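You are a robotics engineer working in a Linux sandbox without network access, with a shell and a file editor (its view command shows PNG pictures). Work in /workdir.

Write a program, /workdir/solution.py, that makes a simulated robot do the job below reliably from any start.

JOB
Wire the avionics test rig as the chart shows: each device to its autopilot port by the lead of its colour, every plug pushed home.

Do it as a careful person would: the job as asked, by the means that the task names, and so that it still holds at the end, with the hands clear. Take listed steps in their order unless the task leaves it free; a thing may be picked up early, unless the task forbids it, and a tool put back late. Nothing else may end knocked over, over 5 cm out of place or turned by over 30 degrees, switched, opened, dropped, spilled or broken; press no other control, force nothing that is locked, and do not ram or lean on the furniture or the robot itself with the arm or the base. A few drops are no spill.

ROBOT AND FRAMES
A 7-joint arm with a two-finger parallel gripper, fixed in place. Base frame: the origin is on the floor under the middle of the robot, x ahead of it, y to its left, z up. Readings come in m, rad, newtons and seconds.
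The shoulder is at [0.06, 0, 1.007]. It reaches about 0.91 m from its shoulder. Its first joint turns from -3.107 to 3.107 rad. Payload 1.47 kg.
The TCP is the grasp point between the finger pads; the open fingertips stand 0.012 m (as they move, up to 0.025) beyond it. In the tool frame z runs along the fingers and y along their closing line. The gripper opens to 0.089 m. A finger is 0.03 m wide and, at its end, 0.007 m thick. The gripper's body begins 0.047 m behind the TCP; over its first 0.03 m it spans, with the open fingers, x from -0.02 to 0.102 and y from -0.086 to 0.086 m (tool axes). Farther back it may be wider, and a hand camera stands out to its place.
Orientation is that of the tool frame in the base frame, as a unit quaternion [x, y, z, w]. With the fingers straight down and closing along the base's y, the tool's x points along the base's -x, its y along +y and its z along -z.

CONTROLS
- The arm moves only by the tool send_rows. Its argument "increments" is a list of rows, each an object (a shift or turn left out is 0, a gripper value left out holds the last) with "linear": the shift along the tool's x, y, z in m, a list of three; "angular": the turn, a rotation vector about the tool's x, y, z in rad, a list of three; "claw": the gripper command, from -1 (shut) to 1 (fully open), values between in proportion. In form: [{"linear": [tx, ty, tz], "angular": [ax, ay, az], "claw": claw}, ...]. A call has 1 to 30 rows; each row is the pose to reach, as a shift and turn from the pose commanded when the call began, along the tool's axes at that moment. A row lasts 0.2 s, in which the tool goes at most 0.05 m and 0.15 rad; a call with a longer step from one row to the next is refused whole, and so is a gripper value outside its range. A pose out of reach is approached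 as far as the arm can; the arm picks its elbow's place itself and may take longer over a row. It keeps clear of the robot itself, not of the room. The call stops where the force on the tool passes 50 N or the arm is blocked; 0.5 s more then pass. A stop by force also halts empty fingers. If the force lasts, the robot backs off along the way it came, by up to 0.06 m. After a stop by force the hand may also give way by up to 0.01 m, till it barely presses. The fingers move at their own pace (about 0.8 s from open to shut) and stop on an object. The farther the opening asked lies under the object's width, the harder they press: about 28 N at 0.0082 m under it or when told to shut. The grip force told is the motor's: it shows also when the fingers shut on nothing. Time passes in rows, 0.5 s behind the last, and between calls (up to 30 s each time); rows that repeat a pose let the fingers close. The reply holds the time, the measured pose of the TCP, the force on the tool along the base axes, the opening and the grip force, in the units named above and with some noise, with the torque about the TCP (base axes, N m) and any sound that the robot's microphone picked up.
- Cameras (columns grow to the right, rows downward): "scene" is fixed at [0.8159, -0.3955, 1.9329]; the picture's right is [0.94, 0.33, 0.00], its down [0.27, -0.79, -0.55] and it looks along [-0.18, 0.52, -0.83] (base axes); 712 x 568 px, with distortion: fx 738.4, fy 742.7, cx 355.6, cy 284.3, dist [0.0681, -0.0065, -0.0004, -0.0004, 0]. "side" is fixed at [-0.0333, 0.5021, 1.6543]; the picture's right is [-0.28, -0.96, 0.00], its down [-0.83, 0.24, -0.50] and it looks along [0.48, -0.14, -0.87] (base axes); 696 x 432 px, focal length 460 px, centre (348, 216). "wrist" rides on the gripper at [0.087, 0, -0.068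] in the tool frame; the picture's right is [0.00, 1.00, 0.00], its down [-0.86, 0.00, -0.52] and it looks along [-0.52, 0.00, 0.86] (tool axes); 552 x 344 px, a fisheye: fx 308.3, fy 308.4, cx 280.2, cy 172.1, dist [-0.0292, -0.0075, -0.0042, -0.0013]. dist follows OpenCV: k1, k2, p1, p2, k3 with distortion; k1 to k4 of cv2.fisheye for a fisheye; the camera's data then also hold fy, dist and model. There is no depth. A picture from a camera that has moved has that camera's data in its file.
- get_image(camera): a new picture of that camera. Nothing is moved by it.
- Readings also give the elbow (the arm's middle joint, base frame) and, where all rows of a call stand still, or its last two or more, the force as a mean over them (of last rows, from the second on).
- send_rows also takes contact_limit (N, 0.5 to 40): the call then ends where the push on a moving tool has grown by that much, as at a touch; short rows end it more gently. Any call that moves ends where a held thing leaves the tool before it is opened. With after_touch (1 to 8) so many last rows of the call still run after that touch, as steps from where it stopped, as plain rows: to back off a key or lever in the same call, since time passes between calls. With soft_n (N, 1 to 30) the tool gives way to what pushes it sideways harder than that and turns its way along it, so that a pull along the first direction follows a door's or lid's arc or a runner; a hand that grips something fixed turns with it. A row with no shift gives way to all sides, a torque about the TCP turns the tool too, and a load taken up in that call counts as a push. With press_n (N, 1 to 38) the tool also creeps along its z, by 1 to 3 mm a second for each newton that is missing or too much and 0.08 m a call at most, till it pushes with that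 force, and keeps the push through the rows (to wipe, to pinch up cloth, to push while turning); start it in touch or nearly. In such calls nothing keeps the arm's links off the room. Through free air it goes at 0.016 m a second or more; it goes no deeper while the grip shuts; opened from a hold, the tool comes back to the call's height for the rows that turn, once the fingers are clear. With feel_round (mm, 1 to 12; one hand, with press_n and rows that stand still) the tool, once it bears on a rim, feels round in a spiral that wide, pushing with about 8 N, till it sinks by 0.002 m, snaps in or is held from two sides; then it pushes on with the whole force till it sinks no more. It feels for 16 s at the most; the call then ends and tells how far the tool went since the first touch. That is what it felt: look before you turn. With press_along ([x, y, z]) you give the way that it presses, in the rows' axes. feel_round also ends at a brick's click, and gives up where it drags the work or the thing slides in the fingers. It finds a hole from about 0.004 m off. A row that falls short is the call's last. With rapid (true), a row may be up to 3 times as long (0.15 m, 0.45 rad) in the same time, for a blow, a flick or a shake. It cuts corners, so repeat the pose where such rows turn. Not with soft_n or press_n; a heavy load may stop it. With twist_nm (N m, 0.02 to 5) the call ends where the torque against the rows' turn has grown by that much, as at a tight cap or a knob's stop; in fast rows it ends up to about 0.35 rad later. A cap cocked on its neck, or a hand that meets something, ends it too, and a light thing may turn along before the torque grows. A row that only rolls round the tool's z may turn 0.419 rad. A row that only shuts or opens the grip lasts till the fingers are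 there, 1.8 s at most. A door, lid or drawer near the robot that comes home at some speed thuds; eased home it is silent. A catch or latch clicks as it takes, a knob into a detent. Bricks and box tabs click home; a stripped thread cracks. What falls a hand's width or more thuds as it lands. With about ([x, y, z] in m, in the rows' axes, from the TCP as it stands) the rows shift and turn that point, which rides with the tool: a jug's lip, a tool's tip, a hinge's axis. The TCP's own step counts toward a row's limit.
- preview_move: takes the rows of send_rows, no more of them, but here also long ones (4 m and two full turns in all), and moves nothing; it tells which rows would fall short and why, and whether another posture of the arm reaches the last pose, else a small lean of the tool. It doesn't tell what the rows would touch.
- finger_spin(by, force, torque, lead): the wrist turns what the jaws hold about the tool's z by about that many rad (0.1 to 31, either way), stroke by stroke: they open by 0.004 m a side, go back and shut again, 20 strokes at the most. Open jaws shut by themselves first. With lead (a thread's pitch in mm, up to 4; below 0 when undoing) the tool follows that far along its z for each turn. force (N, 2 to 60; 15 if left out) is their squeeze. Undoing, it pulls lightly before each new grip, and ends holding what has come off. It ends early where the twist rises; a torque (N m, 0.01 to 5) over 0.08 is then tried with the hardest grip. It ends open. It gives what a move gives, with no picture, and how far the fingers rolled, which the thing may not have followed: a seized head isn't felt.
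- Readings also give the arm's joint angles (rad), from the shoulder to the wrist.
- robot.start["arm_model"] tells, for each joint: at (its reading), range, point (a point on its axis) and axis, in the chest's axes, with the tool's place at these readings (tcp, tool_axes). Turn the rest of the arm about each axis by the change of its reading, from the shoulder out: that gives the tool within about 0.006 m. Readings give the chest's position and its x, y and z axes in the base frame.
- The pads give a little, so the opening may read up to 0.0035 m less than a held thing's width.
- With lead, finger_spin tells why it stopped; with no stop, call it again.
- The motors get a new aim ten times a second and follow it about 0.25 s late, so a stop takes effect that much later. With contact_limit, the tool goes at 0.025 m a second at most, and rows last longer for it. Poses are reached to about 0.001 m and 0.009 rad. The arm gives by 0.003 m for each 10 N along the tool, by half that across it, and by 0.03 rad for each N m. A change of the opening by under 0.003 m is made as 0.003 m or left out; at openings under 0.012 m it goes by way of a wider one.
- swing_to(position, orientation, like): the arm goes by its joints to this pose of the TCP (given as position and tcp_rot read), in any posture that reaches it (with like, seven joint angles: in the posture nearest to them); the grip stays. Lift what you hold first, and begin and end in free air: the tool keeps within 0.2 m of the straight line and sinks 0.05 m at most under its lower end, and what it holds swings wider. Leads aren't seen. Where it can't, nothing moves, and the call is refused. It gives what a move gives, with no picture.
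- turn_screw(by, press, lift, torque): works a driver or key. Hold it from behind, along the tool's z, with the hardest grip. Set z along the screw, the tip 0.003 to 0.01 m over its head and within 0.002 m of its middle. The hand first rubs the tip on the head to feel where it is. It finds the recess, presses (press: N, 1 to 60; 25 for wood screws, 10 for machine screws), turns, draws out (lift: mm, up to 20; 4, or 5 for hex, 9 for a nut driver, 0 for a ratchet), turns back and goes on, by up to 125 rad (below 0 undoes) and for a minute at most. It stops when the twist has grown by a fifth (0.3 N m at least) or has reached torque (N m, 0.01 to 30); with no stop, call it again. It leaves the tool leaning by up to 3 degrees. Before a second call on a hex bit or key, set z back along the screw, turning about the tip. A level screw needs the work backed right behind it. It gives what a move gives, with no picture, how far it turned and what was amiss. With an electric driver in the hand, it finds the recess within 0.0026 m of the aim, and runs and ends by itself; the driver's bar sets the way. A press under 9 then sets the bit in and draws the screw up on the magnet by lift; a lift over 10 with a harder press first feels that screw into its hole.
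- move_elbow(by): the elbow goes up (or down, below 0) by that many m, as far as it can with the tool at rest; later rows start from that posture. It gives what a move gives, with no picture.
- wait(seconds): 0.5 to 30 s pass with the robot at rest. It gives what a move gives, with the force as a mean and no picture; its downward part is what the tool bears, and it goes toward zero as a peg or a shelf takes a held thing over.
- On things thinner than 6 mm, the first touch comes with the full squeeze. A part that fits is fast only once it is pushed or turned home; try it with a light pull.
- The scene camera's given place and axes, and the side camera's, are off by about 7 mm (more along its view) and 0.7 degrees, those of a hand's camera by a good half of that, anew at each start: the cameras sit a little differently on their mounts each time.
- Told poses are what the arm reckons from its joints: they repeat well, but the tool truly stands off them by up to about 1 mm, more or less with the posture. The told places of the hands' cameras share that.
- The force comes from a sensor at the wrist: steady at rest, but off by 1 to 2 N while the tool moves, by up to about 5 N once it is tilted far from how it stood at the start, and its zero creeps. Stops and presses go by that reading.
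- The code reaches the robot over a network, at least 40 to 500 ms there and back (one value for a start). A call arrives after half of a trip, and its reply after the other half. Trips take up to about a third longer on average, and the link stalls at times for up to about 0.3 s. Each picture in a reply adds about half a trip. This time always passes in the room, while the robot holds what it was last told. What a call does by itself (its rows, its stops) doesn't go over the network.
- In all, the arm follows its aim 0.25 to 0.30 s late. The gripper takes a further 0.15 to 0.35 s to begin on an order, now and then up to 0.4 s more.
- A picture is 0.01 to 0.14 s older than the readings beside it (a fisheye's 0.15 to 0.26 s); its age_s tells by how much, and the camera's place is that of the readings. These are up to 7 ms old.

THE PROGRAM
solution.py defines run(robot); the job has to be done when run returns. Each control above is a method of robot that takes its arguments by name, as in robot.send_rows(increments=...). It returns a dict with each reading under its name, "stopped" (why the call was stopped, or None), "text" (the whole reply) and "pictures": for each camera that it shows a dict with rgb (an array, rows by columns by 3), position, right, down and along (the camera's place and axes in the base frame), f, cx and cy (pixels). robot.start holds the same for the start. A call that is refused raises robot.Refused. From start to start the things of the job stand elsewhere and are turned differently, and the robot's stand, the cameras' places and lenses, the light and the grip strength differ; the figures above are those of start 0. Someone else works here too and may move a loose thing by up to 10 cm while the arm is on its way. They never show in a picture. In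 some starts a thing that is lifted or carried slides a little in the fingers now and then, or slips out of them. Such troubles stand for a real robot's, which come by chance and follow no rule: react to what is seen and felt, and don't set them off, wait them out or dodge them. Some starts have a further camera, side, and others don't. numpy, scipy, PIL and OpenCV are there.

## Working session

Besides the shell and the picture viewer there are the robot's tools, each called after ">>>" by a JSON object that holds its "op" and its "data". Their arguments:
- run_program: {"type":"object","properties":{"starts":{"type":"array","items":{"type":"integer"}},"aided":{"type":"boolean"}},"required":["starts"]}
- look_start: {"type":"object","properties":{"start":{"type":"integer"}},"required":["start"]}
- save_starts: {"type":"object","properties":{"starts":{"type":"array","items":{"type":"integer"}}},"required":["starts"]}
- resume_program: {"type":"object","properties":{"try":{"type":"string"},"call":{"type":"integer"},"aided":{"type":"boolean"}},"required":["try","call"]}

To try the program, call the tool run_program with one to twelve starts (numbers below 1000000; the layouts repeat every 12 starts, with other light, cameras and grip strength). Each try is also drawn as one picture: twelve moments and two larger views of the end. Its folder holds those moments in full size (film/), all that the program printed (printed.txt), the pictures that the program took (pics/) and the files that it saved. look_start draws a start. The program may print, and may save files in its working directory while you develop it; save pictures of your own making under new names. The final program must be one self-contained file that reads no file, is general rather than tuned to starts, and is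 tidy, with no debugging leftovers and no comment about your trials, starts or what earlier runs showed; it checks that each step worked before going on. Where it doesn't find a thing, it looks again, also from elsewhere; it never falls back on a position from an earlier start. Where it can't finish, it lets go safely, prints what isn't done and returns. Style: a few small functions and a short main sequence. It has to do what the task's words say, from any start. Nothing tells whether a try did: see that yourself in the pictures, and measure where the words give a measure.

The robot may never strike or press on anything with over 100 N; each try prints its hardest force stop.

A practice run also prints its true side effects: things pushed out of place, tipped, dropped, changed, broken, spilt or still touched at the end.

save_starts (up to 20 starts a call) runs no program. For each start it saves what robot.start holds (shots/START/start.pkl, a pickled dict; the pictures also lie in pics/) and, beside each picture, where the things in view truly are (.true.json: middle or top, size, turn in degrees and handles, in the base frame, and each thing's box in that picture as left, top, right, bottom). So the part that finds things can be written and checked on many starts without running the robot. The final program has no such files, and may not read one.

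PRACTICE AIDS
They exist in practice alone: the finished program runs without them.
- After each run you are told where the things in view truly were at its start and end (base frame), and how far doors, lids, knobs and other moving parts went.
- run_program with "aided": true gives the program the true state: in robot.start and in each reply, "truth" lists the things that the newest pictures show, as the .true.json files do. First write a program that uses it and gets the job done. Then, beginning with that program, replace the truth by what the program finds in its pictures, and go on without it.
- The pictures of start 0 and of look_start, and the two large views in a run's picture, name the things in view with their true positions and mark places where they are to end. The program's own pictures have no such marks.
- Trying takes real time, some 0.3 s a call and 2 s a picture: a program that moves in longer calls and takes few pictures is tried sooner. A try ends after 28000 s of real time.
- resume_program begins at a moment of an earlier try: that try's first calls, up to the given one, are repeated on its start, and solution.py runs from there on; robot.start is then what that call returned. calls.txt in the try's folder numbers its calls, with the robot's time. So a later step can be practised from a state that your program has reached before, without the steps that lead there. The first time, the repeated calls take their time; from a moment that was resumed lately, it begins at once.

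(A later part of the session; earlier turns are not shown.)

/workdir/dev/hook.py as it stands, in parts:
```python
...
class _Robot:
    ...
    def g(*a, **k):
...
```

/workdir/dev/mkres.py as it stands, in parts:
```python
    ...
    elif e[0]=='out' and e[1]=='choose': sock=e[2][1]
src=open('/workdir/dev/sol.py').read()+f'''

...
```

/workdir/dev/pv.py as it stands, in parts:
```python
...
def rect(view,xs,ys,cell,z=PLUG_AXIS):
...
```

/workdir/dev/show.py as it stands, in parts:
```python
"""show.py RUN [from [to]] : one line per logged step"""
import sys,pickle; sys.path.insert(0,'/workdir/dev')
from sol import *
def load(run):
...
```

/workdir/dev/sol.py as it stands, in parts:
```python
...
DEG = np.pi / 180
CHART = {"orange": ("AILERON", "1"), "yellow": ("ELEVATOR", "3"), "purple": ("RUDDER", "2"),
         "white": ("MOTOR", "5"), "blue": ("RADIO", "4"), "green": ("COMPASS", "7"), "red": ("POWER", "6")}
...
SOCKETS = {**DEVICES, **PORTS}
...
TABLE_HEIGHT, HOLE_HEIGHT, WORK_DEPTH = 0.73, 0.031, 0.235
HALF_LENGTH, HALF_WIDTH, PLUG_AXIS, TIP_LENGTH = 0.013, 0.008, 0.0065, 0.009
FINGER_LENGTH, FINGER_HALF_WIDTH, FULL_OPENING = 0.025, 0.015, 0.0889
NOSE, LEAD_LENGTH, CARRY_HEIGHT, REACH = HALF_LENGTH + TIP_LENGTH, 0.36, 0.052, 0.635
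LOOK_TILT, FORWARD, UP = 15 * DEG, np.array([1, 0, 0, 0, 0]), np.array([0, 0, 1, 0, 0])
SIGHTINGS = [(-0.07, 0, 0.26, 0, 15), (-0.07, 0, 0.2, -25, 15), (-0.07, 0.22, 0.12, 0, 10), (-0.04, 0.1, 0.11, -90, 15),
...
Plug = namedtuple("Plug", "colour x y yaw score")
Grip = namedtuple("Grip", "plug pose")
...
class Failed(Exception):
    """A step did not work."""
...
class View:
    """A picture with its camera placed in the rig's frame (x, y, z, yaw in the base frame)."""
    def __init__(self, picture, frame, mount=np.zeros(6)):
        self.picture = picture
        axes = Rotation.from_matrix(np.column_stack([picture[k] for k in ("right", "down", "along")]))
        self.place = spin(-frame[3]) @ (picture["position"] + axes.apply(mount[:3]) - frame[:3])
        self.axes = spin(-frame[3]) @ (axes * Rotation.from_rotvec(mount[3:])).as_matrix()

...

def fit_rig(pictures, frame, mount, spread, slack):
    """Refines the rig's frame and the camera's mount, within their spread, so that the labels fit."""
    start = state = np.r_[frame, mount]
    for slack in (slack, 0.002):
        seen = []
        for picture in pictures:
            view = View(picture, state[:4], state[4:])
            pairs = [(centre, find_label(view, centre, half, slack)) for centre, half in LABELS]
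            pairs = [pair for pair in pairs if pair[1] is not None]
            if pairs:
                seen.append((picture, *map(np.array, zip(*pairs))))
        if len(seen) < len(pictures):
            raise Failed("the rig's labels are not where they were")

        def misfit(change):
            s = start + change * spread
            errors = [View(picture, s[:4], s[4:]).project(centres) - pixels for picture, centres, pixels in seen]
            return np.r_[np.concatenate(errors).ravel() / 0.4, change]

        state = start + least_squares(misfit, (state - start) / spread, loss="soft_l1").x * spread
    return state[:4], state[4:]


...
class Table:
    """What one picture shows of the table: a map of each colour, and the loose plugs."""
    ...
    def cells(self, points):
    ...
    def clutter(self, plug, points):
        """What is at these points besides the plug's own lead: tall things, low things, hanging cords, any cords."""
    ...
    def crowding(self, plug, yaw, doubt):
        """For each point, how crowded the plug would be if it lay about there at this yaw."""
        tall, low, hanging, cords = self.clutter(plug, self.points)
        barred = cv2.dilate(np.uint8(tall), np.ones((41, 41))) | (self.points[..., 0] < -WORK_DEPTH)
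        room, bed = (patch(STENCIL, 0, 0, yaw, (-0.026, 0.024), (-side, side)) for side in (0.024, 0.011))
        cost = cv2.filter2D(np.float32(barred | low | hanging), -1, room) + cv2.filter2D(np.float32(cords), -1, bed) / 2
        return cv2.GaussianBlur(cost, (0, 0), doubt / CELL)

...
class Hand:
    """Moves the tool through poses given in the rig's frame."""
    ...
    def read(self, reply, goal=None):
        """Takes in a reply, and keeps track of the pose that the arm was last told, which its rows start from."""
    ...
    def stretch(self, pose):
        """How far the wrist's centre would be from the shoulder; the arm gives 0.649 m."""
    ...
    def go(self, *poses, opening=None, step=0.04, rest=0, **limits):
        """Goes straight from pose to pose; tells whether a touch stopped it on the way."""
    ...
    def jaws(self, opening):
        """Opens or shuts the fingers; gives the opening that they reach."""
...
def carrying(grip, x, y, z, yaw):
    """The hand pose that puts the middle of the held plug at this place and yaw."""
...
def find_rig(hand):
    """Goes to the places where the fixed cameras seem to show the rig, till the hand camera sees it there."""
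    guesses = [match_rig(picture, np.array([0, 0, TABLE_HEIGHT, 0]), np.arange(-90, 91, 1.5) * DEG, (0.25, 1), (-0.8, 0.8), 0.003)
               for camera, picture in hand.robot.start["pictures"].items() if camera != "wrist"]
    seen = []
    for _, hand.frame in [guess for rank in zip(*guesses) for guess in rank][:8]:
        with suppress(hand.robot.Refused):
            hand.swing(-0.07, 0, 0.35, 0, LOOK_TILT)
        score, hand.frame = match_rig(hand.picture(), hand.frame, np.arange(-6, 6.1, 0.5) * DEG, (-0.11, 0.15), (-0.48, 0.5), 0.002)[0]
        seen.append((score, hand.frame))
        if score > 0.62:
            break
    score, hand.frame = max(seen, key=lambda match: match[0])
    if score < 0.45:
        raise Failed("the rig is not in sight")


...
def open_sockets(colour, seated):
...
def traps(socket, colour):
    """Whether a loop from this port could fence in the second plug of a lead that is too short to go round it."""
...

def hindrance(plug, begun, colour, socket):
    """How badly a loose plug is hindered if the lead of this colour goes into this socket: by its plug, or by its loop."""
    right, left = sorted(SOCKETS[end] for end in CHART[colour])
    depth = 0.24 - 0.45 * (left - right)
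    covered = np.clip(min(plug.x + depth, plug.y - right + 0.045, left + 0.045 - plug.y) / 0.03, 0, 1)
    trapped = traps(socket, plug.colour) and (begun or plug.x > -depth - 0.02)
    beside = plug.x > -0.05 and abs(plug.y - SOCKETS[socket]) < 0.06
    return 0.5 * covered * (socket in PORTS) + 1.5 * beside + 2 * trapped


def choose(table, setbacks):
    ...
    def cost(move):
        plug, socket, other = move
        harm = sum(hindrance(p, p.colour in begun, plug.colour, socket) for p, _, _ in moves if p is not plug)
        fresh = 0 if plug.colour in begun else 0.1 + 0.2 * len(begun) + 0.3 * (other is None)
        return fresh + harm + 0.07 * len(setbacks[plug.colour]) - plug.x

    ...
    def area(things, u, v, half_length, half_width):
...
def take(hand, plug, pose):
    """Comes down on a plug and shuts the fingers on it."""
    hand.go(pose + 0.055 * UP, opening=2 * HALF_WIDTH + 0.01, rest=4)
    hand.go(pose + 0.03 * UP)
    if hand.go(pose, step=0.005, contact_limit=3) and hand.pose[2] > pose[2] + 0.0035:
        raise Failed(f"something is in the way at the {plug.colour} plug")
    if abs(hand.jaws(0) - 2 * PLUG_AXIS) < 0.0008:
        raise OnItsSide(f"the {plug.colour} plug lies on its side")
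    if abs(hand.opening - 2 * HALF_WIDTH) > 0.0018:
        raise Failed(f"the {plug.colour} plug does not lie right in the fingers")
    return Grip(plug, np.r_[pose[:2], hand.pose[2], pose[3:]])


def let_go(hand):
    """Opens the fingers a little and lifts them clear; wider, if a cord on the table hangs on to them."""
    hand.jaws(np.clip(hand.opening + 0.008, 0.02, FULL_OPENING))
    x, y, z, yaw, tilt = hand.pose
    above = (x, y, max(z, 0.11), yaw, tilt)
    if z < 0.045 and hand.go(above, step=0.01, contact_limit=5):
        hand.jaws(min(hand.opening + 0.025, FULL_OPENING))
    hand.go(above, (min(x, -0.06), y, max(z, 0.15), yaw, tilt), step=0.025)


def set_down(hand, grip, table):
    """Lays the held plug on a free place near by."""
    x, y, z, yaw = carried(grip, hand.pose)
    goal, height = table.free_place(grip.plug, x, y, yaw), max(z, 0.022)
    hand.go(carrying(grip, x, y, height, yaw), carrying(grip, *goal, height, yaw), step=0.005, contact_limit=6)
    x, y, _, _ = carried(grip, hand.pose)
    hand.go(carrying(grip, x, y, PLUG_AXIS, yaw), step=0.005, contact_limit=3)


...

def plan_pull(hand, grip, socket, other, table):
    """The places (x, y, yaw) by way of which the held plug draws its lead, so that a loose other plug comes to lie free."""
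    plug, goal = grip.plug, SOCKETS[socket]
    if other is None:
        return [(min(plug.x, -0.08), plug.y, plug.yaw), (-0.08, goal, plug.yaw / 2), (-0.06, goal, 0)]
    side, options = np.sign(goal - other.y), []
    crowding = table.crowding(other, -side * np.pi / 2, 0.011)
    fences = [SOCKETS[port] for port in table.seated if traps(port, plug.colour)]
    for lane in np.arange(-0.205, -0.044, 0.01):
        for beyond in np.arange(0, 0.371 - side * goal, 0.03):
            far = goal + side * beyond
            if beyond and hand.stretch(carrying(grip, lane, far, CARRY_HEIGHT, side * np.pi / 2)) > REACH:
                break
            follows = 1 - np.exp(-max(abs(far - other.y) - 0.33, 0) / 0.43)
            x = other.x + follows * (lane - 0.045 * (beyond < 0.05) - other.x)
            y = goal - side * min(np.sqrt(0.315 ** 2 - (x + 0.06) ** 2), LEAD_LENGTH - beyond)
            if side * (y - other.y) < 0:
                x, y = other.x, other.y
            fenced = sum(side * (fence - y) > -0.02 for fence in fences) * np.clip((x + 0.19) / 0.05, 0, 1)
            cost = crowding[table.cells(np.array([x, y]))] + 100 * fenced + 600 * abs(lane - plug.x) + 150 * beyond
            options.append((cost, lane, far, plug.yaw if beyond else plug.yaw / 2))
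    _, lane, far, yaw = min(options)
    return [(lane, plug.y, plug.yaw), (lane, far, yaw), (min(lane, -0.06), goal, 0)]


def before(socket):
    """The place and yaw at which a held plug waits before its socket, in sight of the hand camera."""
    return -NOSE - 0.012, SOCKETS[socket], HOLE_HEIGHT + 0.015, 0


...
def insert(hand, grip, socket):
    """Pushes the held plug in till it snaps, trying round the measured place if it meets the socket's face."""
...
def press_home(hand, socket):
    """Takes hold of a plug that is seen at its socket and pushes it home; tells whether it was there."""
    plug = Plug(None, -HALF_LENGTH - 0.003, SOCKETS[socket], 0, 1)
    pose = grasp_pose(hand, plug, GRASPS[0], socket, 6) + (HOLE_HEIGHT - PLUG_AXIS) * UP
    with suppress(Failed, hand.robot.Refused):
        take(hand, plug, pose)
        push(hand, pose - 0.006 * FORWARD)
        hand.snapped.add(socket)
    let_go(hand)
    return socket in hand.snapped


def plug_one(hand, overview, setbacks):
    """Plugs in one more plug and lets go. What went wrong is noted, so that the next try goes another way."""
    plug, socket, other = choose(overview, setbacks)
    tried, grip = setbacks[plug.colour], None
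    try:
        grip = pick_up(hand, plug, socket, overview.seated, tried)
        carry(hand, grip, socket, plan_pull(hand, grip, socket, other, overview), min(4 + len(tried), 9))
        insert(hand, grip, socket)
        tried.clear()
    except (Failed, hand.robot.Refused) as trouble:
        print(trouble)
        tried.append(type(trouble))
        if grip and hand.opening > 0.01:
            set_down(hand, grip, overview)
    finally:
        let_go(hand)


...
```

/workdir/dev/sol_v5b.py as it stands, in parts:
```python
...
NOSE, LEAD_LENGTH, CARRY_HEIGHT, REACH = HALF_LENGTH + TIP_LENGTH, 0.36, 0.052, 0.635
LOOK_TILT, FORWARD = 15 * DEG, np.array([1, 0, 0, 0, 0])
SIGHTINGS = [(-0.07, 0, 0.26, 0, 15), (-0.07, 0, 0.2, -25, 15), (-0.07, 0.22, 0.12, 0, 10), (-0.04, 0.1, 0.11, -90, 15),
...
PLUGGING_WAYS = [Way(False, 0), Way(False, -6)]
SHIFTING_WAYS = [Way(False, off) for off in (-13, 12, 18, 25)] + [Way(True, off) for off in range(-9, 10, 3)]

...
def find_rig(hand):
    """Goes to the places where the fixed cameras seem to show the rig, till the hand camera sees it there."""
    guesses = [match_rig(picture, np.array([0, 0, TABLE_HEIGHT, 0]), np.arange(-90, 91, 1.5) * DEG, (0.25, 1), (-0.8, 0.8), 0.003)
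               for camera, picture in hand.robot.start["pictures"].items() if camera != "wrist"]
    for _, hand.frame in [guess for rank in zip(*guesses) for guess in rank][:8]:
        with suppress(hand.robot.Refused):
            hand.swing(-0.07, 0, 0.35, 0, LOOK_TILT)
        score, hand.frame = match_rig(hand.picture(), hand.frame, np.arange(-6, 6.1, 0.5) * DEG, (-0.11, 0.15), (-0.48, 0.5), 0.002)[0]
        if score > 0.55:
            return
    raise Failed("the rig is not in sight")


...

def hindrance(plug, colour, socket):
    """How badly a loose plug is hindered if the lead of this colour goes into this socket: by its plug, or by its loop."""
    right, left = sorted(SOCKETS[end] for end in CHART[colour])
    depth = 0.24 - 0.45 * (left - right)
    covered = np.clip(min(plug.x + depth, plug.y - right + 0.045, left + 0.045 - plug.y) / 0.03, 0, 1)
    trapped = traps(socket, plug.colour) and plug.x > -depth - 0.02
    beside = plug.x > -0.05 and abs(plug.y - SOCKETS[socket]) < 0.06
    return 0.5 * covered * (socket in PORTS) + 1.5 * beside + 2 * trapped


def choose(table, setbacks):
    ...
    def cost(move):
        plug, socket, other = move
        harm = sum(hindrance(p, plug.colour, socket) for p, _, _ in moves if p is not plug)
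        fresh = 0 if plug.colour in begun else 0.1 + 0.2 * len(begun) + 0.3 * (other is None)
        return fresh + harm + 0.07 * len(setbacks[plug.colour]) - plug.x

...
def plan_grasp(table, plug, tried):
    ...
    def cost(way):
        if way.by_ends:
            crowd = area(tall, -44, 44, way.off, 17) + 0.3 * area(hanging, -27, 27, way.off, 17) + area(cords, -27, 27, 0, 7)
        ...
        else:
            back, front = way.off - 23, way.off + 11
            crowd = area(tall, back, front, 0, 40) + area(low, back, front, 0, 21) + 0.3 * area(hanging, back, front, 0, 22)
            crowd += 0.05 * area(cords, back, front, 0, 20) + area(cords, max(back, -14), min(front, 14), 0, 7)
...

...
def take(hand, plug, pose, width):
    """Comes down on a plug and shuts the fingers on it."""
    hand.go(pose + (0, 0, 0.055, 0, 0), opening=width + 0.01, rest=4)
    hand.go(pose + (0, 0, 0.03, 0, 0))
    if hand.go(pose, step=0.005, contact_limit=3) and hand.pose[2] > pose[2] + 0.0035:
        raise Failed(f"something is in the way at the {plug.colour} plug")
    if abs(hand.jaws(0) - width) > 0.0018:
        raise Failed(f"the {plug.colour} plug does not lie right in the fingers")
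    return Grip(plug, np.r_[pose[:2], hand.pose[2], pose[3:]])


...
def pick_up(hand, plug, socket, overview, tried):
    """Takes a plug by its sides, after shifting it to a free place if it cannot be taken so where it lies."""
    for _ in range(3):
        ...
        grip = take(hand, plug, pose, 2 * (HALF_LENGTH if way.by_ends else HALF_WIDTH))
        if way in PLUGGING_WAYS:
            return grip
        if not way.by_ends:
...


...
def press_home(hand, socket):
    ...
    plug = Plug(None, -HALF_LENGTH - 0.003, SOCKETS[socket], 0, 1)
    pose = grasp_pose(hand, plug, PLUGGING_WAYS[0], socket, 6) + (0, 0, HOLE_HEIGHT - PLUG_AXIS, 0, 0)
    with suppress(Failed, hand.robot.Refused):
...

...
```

View /workdir/tmp/a.png

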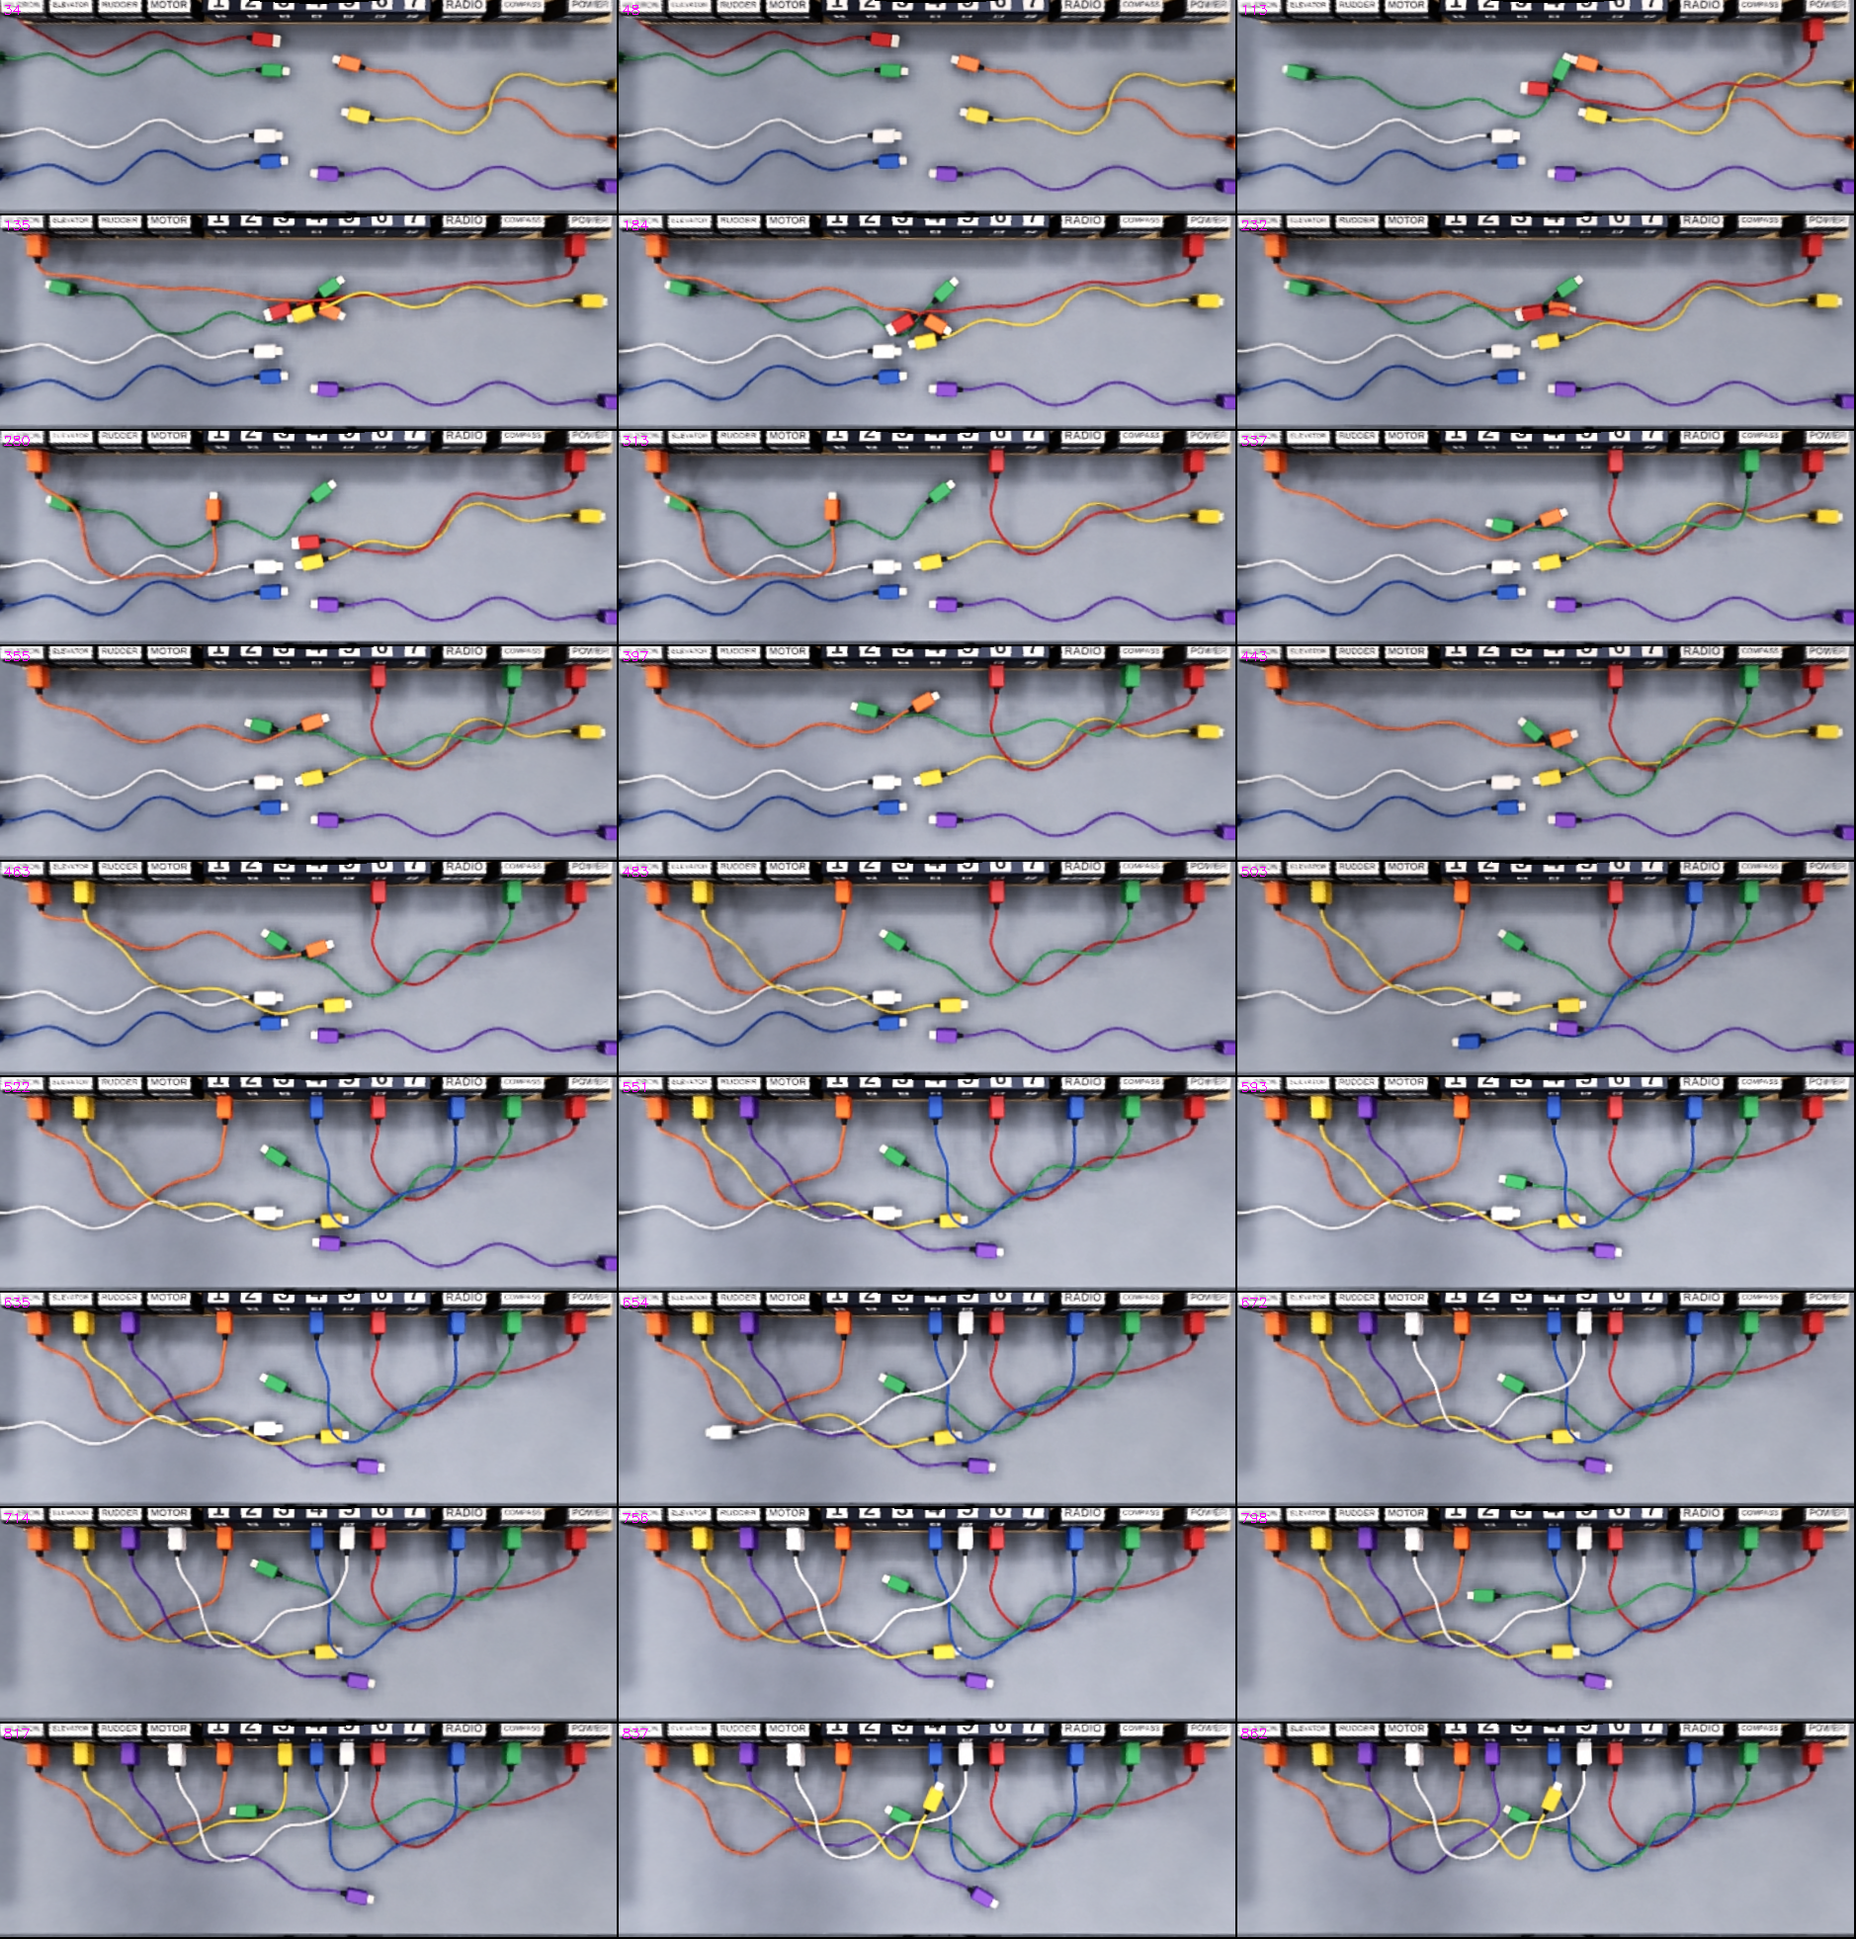

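```bash
cd /workdir; cp dev/sol_v5b.py dev/sol.py; python - <<'EOF'
s=open('dev/sol.py').read()
def rep(a,b,n=1):
    global s
    assert s.count(a)==n,(a,s.count(a)); s=s.replace(a,b)
def between(a,b,new):
    global s
    i=s.index(a); j=s.index(b,i); s=s[:i]+new+s[j:]
rep('LOOK_TILT, FORWARD = 15 * DEG, np.array([1, 0, 0, 0, 0])','LOOK_TILT, FORWARD, UP = 15 * DEG, np.array([1, 0, 0, 0, 0]), np.array([0, 0, 1, 0, 0])')
rep('(0, 0, HOLE_HEIGHT - PLUG_AXIS, 0, 0)','(HOLE_HEIGHT - PLUG_AXIS) * UP')
rep('pose + (0, 0, 0.055, 0, 0)','pose + 0.055 * UP')
rep('pose + (0, 0, 0.03, 0, 0)','pose + 0.03 * UP')
rep('range(-9, 10, 3)','range(-15, 16, 3)')
rep('area(low, back, front, 0, 21)','area(low, back, front, 0, 23)')
rep('def hindrance(plug, colour, socket):','def hindrance(plug, begun, colour, socket):')
rep('traps(socket, plug.colour) and plug.x > -depth - 0.02','traps(socket, plug.colour) and (begun or plug.x > -depth - 0.02)')
rep('hindrance(p, plug.colour, socket)','hindrance(p, p.colour in begun, plug.colour, socket)')
rep('''        if score > 0.55:
            return
    raise Failed("the rig is not in sight")''','''        seen.append((score, hand.frame))
        if score > 0.62:
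            break
    score, hand.frame = max(seen, key=lambda match: match[0])
    if score < 0.45:
        raise Failed("the rig is not in sight")''')
rep('''    for _, hand.frame in [guess''','''    seen = []
    for _, hand.frame in [guess''')
between('def let_go','def set_down','''def let_go(hand):
    """Opens the fingers a little and lifts them clear; away from a socket, they feel for cords that hang on to them."""
    x, y, z, yaw, tilt = hand.pose
    above, at_socket = (x, y, max(z, 0.12), yaw, tilt), x > -0.04 and z > 0.045
    for opening, force in ((hand.opening + 0.008, 5), (hand.opening + 0.033, 5), (0, 8), (FULL_OPENING, 20)):
        hand.jaws(np.clip(opening, 0.02, FULL_OPENING))
        if at_socket or not hand.go(above, step=0.01, contact_limit=force):
            break
    hand.go(above, (min(x, -0.06), y, max(z, 0.15), yaw, tilt), step=0.025)


''')
rep('''        cost = cv2.filter2D(np.float32(barred | low | hanging), -1, room) + cv2.filter2D(np.float32(cords), -1, bed) / 2
''','''        things = np.maximum(0.4 * barred, low | hanging)
        cost = cv2.filter2D(things, -1, room) + cv2.filter2D(0.5 * cords, -1, bed)
''')
between('def plan_pull','def before','''def trail(other, goal, lane, beyond):
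    """The way (x, y) that a lead's loose plug goes if the lead is drawn along a lane to its socket, and so far beyond."""
    side = np.sign(goal - other.y)

    def depth(drawn):
        return other.x + (1 - np.exp(-drawn / 0.43)) * (lane - 0.045 * (beyond < 0.05) - other.x)

    x = depth(max(abs(goal - other.y) + beyond - 0.33, 0))
    length = max(abs(goal - other.y) - min(np.sqrt(0.315 ** 2 - (x + 0.06) ** 2), LEAD_LENGTH - beyond), 0)
    drawn = np.r_[np.arange(0, length, 0.01), length]
    return np.c_[depth(drawn), other.y + side * drawn]


def plan_pull(hand, grip, socket, other, table):
    """The places (x, y, yaw) by way of which the held plug draws its lead.

    A loose other plug is to drag nothing along, and to come to lie free and outside of any loop.
    """
    plug, goal = grip.plug, SOCKETS[socket]
    if other is None:
        return [(min(plug.x, -0.08), plug.y, plug.yaw), (-0.08, goal, plug.yaw / 2), (-0.06, goal, 0)]
    side, options = np.sign(goal - other.y), []
    crowding = table.crowding(other, -side * np.pi / 2, 0.011)
    _, low, _, cords = table.clutter(other, table.points)
    snags = cv2.GaussianBlur(1.0 * (cords | low & (table.points[..., 0] < -0.006)), (0, 0), 7)
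    fences = [SOCKETS[port] for port in table.seated if traps(port, plug.colour)]
    for lane in np.arange(-0.205, -0.044, 0.01):
        for beyond in np.arange(0, 0.371 - side * goal, 0.03):
            far = goal + side * beyond
            if beyond and hand.stretch(carrying(grip, lane, far, CARRY_HEIGHT, side * np.pi / 2)) > REACH:
                break
            way = trail(other, goal, lane, beyond)
            x, y = way[-1]
            fenced = sum(side * (fence - y) > -0.02 for fence in fences) * np.clip((x + 0.19) / 0.05, 0, 1)
            cost = crowding[table.cells(way[-1])] + 100 * snags[table.cells(way)].sum() + 100 * fenced
            options.append((cost + 600 * abs(lane - plug.x) + 150 * beyond, lane, far, plug.yaw if beyond else plug.yaw / 2))
    _, lane, far, yaw = min(options)
    return [(lane, plug.y, plug.yaw), (lane, far, yaw), (min(lane, -0.06), goal, 0)]


''')
open('dev/sol.py','w').write(s)
EOF
cat > dev/t31.py <<'EOF'
"""replays plan_pull on the logged surveys: cyan = predicted trail of the pull made, magenta = new plan, black ring = true landing"""
import sys; sys.path.insert(0,'/workdir/dev')
from show import *
from pv import rect
import types
ims=[]; errs=[]
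for run in sys.argv[3:]:
    log=load(run); pic=None
    for k,e in enumerate(log):
        if e[0]=='call':
            n=e[5]
            if 'position' not in e[3] and e[4]:
                p=e[3]['pictures']['wrist']; v=View(p,*e[4])
                if v.place[2]>0.3 and abs(v.place[1])<0.03: view=v; fm=e[4]
        if e[0]=='in' and e[1]=='plan_pull' and e[2][3]:
            _,g,sock,o,(plugs,seated)=e[2]; grip=Grip(Plug(**g['plug']),g['pose']); o=Plug(**o)
            t=Table(view,(-0.27,0.06),(-0.49,0.49),seated); t.plugs=[Plug(**p) for p in plugs]
            h=Hand.__new__(Hand); h.frame=fm[0]; h.shoulder=np.array([0.06,0,1.007])
            old=log[k+1][2][1]; new=plan_pull(h,grip,sock,o,t)[1]
            nxt=[x for x in log[k:] if x[0]=='out' and x[1]=='survey'][0][2][0][0]
            land=[Plug(**p) for p in nxt if p['colour']==o.colour][:1]
            goal=SOCKETS[sock]; wo=trail(o,goal,old[0],abs(old[1]-goal)); wn=trail(o,goal,new[0],abs(new[1]-goal))
            if land: errs.append((np.array([land[0].x,land[0].y])-wo[-1])*(1,np.sign(goal-o.y)))
            if np.linalg.norm(wo[-1]-wn[-1])<0.02: continue
            sc=0.0015; im=np.ascontiguousarray(rect(view,(-0.24,0.02),(-0.45,0.45),sc))
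            px=lambda w:np.c_[(0.45-w[:,1])/sc,(0.02-w[:,0])/sc].astype(np.int32)
            for w,c in((wo,(0,255,255)),(wn,(255,0,255))): cv2.polylines(im,[px(w)],False,c,1); cv2.circle(im,tuple(map(int,px(w)[-1])),5,c,1)
            if land: cv2.circle(im,tuple(map(int,px(np.array([[land[0].x,land[0].y]]))[0])),3,(0,0,0),1)
            cv2.putText(im,'%s:%d %s %.0f,%.0f > %.0f,%.0f'%(run[-2:],n,sock,*np.array([*old[:2],*new[:2]])*1e3),(2,170),0,0.45,(255,0,255),1); ims.append(im)
errs=np.array(errs)*1e3; print(len(ims),'of',len(errs),'median',np.median(errs,0),'mad',np.median(abs(errs),0))
cols=3; a=int(sys.argv[2]); ims=[np.pad(i,((0,2),(0,2),(0,0))) for i in ims[a:a+27]]
while len(ims)%cols: ims.append(ims[0]*0)
cv2.imwrite(sys.argv[1],np.vstack([np.hstack(ims[i:i+cols]) for i in range(0,len(ims),cols)])[...,::-1])
EOF
python dev/t31.py tmp/a.png 0 022_start{36,37,38,39,40,41,42,43,44,45,46,47}
```

```text
13 of 84 median [1.77930829 4.60227257] mad [7.07376237 8.22449991]
```

View /workdir/tmp/a.png

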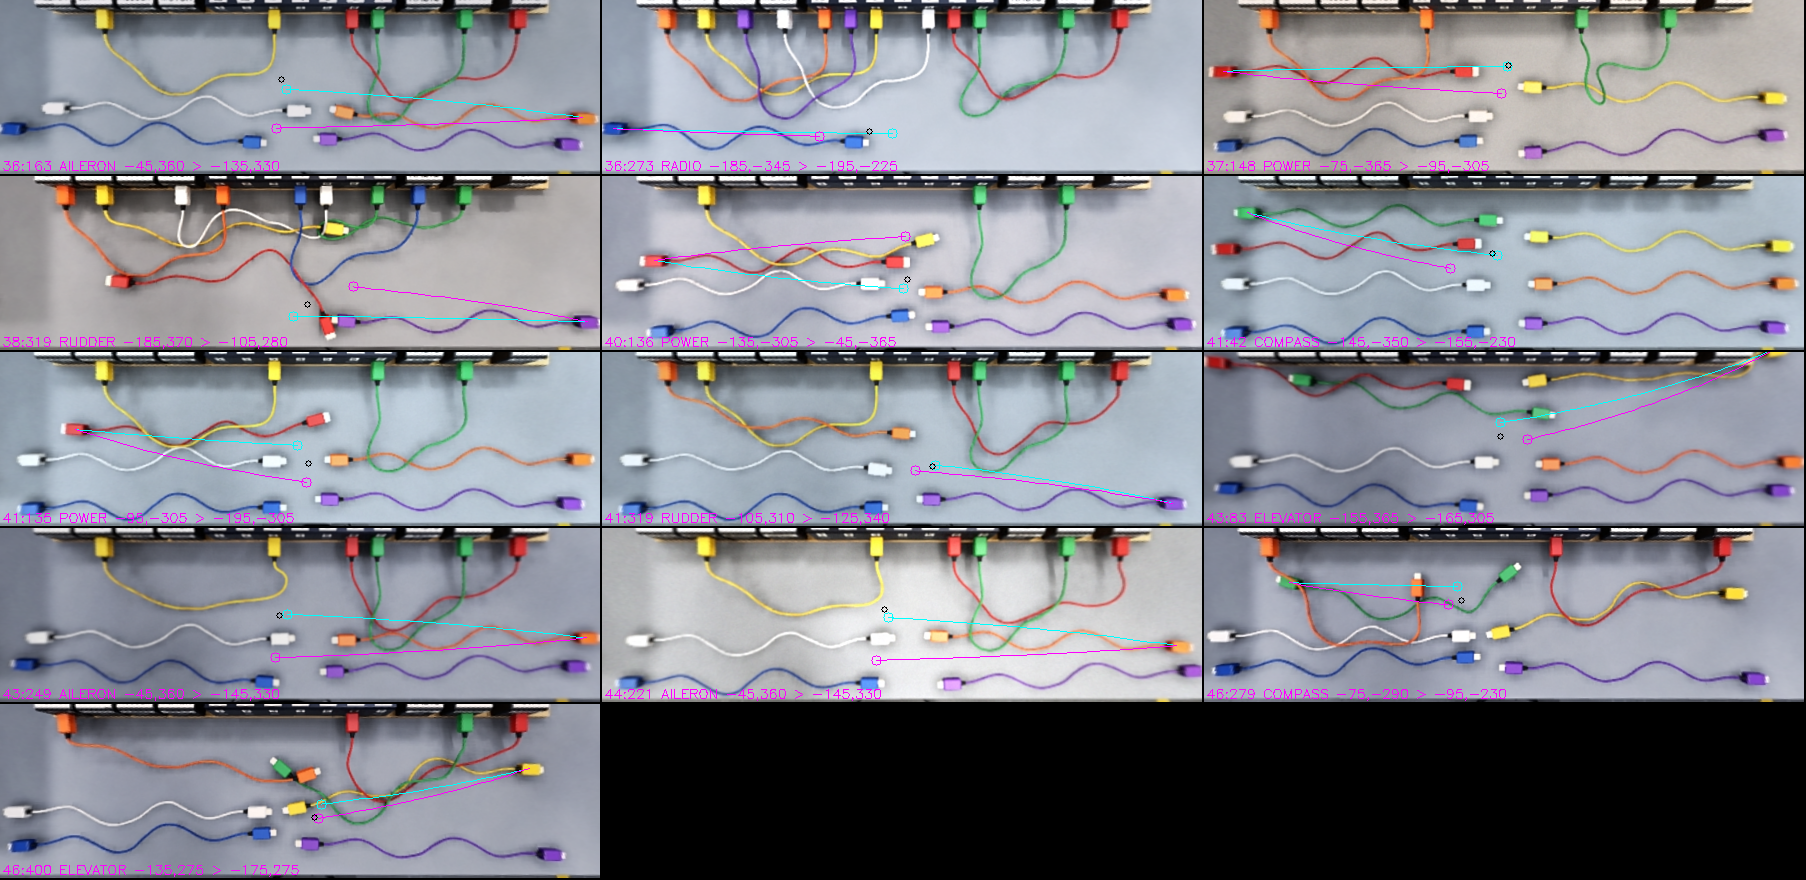

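```bash
cd /workdir; python - <<'EOF'
s=open('dev/sol.py').read()
def rep(a,b,n=1):
    global s
    assert s.count(a)==n,(a,s.count(a)); s=s.replace(a,b)
rep('''    _, low, _, cords = table.clutter(other, table.points)
    snags = cv2.GaussianBlur(1.0 * (cords | low & (table.points[..., 0] < -0.006)), (0, 0), 7)
''','''    loose = [table.maps[colour] > 0.6 for colour in CHART if colour != plug.colour and open_sockets(colour, table.seated)]
    snags = cv2.GaussianBlur(sum(loose, np.zeros(crowding.shape)), (0, 0), 6)
''')
rep("100 * snags","250 * snags")
rep('''    tried, grip = setbacks[plug.colour], None
''','''    tried, grip = setbacks[plug.colour], None
    overview.plugs.remove(plug)
''')
open('dev/sol.py','w').write(s)
s=open('dev/t31.py').read()
s=s.replace("t.plugs=[Plug(**p) for p in plugs]","t.plugs=[Plug(**p) for p in plugs if p['colour']!=o.colour]")
open('dev/t31.py','w').write(s)
EOF
python dev/t31.py tmp/a.png 0 022_start{36,37,38,39,40,41,42,43,44,45,46,47}
```

```text
29 of 84 median [1.77930829 4.60227257] mad [7.07376237 8.22449991]
```

View /workdir/tmp/a.png

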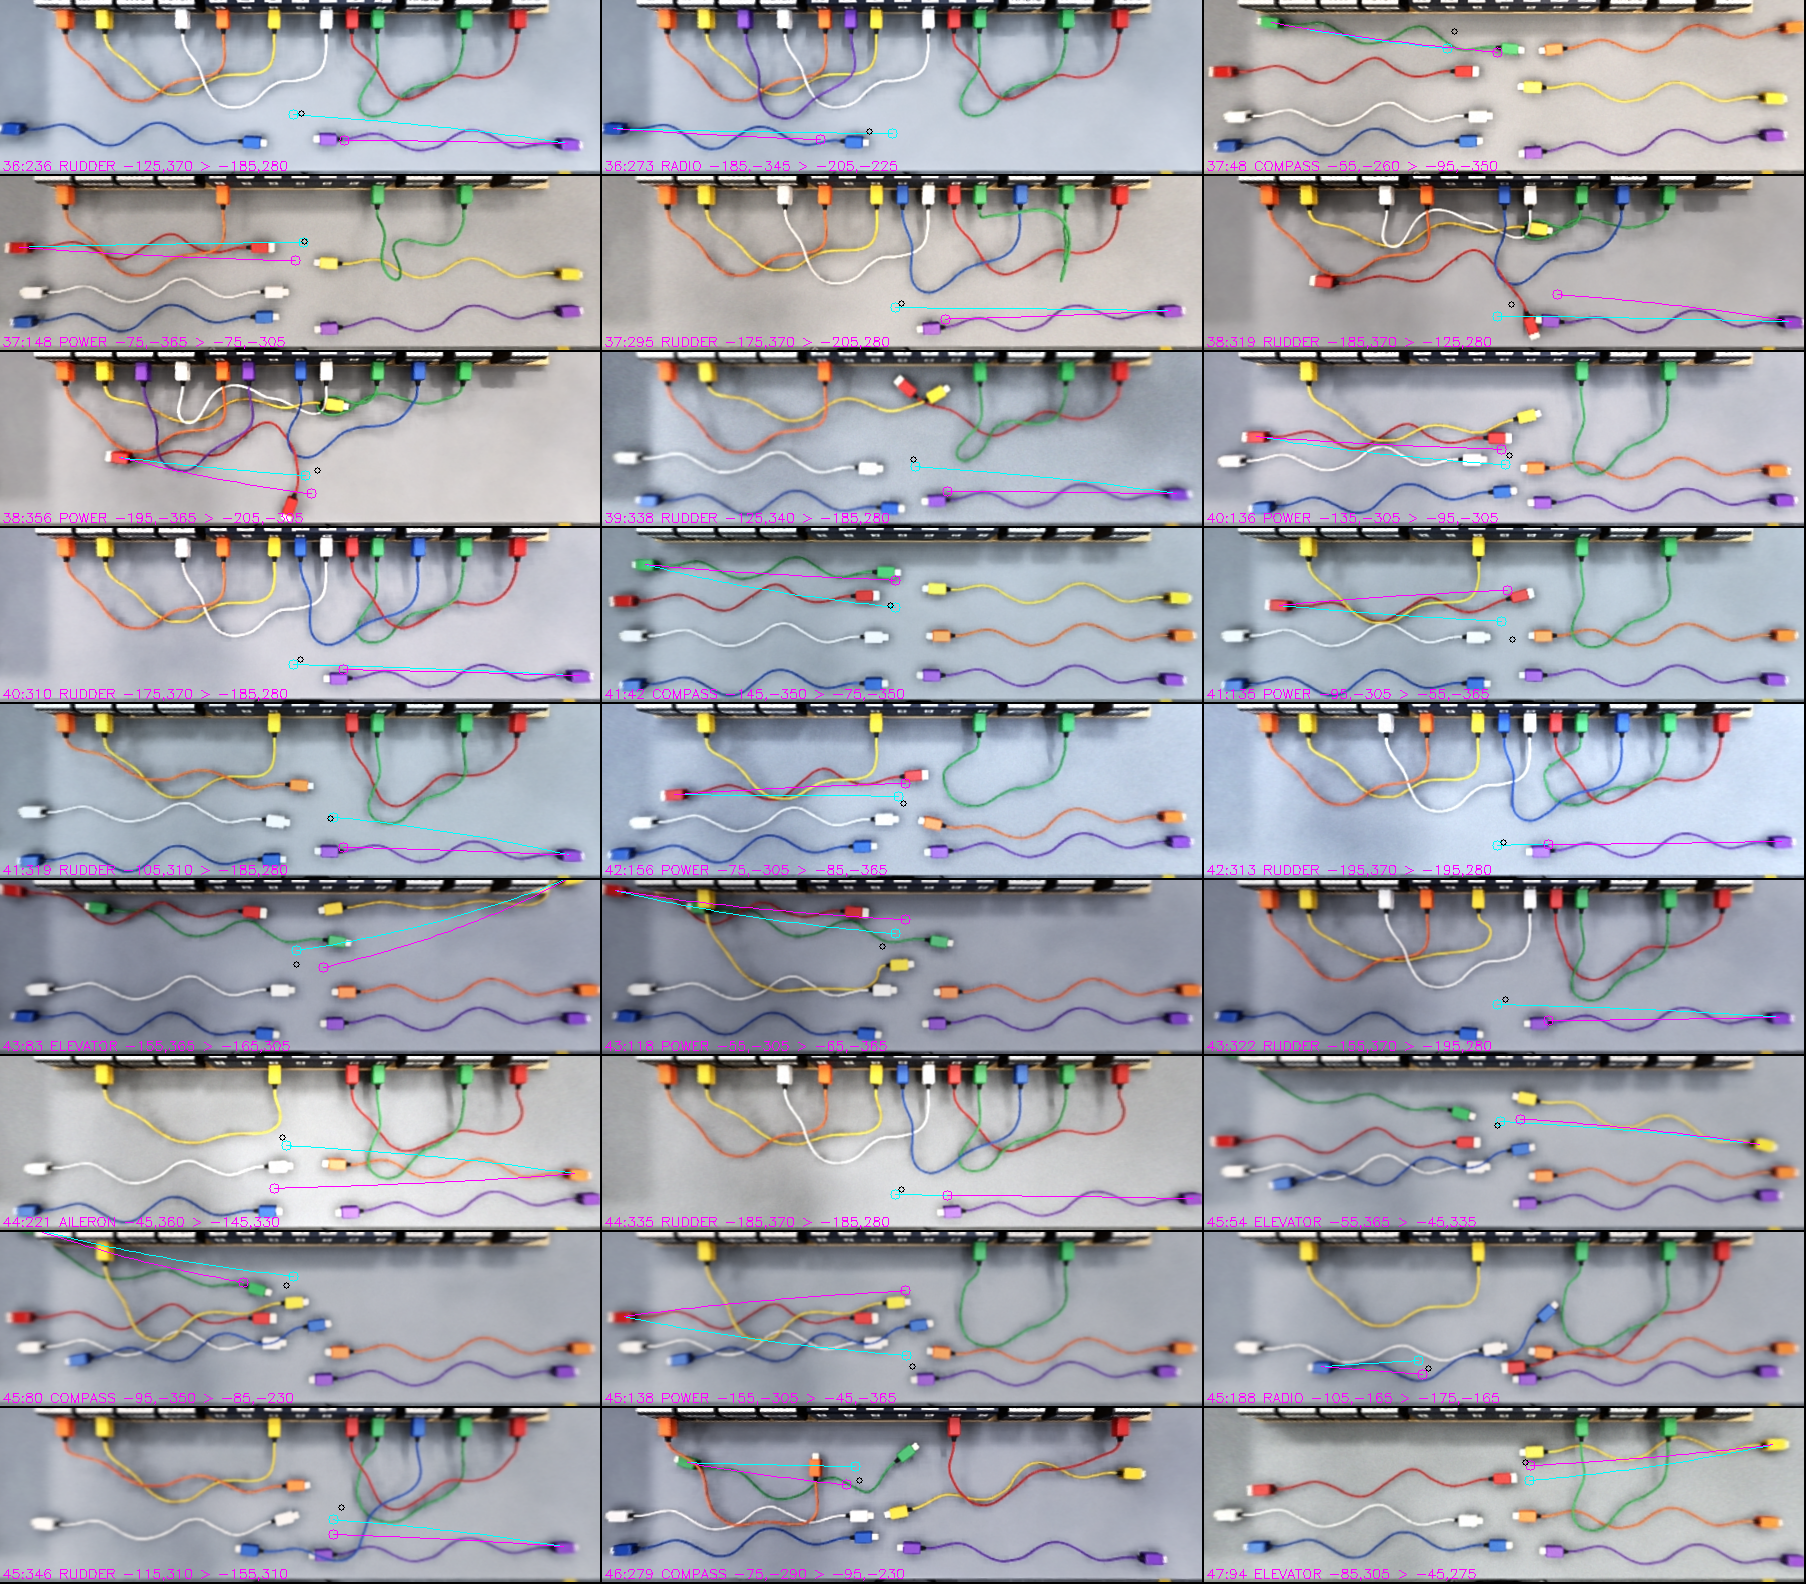

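```bash
cd /workdir; python - <<'EOF'
s=open('dev/sol.py').read()
def rep(a,b,n=1):
    global s
    assert s.count(a)==n,(a,s.count(a)); s=s.replace(a,b)
rep("    if abs(hand.jaws(0) - width) > 0.0018:\n","    if not 0.012 < hand.jaws(0) < width + 0.0018:\n")
rep("        if way in PLUGGING_WAYS:\n            return grip","        if way in PLUGGING_WAYS and hand.opening > HALF_WIDTH + PLUG_AXIS:\n            return grip")
rep('"""Takes a plug by its sides, after shifting it to a free place if it cannot be taken so where it lies."""','"""Takes a plug by its sides, after shifting it to a free place if it is crowded or does not lie flat."""')
open('dev/sol.py','w').write(s)
EOF
cp dev/sol.py dev/sol_v7.py; cat dev/sol.py dev/hook.py > solution.py; python -c "
import ast;ast.parse(open('solution.py').read())"; sed -n '/^def pick_up/,/^def trail/p' dev/sol.py
```

```text
def pick_up(hand, plug, socket, overview, tried):
    """Takes a plug by its sides, after shifting it to a free place if it is crowded or does not lie flat."""
    for _ in range(3):
        plug, table = inspect(hand, plug, overview.seated)
        cost, way = plan_grasp(table, plug, tried)
        if cost > 70 + 35 * len(tried):
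            break
        tried.append(way)
        pose = grasp_pose(hand, plug, way, socket, 16 if NoseUp in tried else 6)
        grip = take(hand, plug, pose, 2 * (HALF_LENGTH if way.by_ends else HALF_WIDTH))
        if way in PLUGGING_WAYS and hand.opening > HALF_WIDTH + PLUG_AXIS:
            return grip
        if not way.by_ends:
            drawn = (plug.x, plug.y, PLUG_AXIS + 0.002) + np.sign(way.off) * 0.025 * heading(plug.yaw)
            hand.go(carrying(grip, *drawn, plug.yaw), step=0.005, contact_limit=4)
        plug = set_down(hand, grip, overview)
        let_go(hand)
    raise Failed(f"the {plug.colour} plug is hemmed in")


def trail(other, goal, lane, beyond):
```

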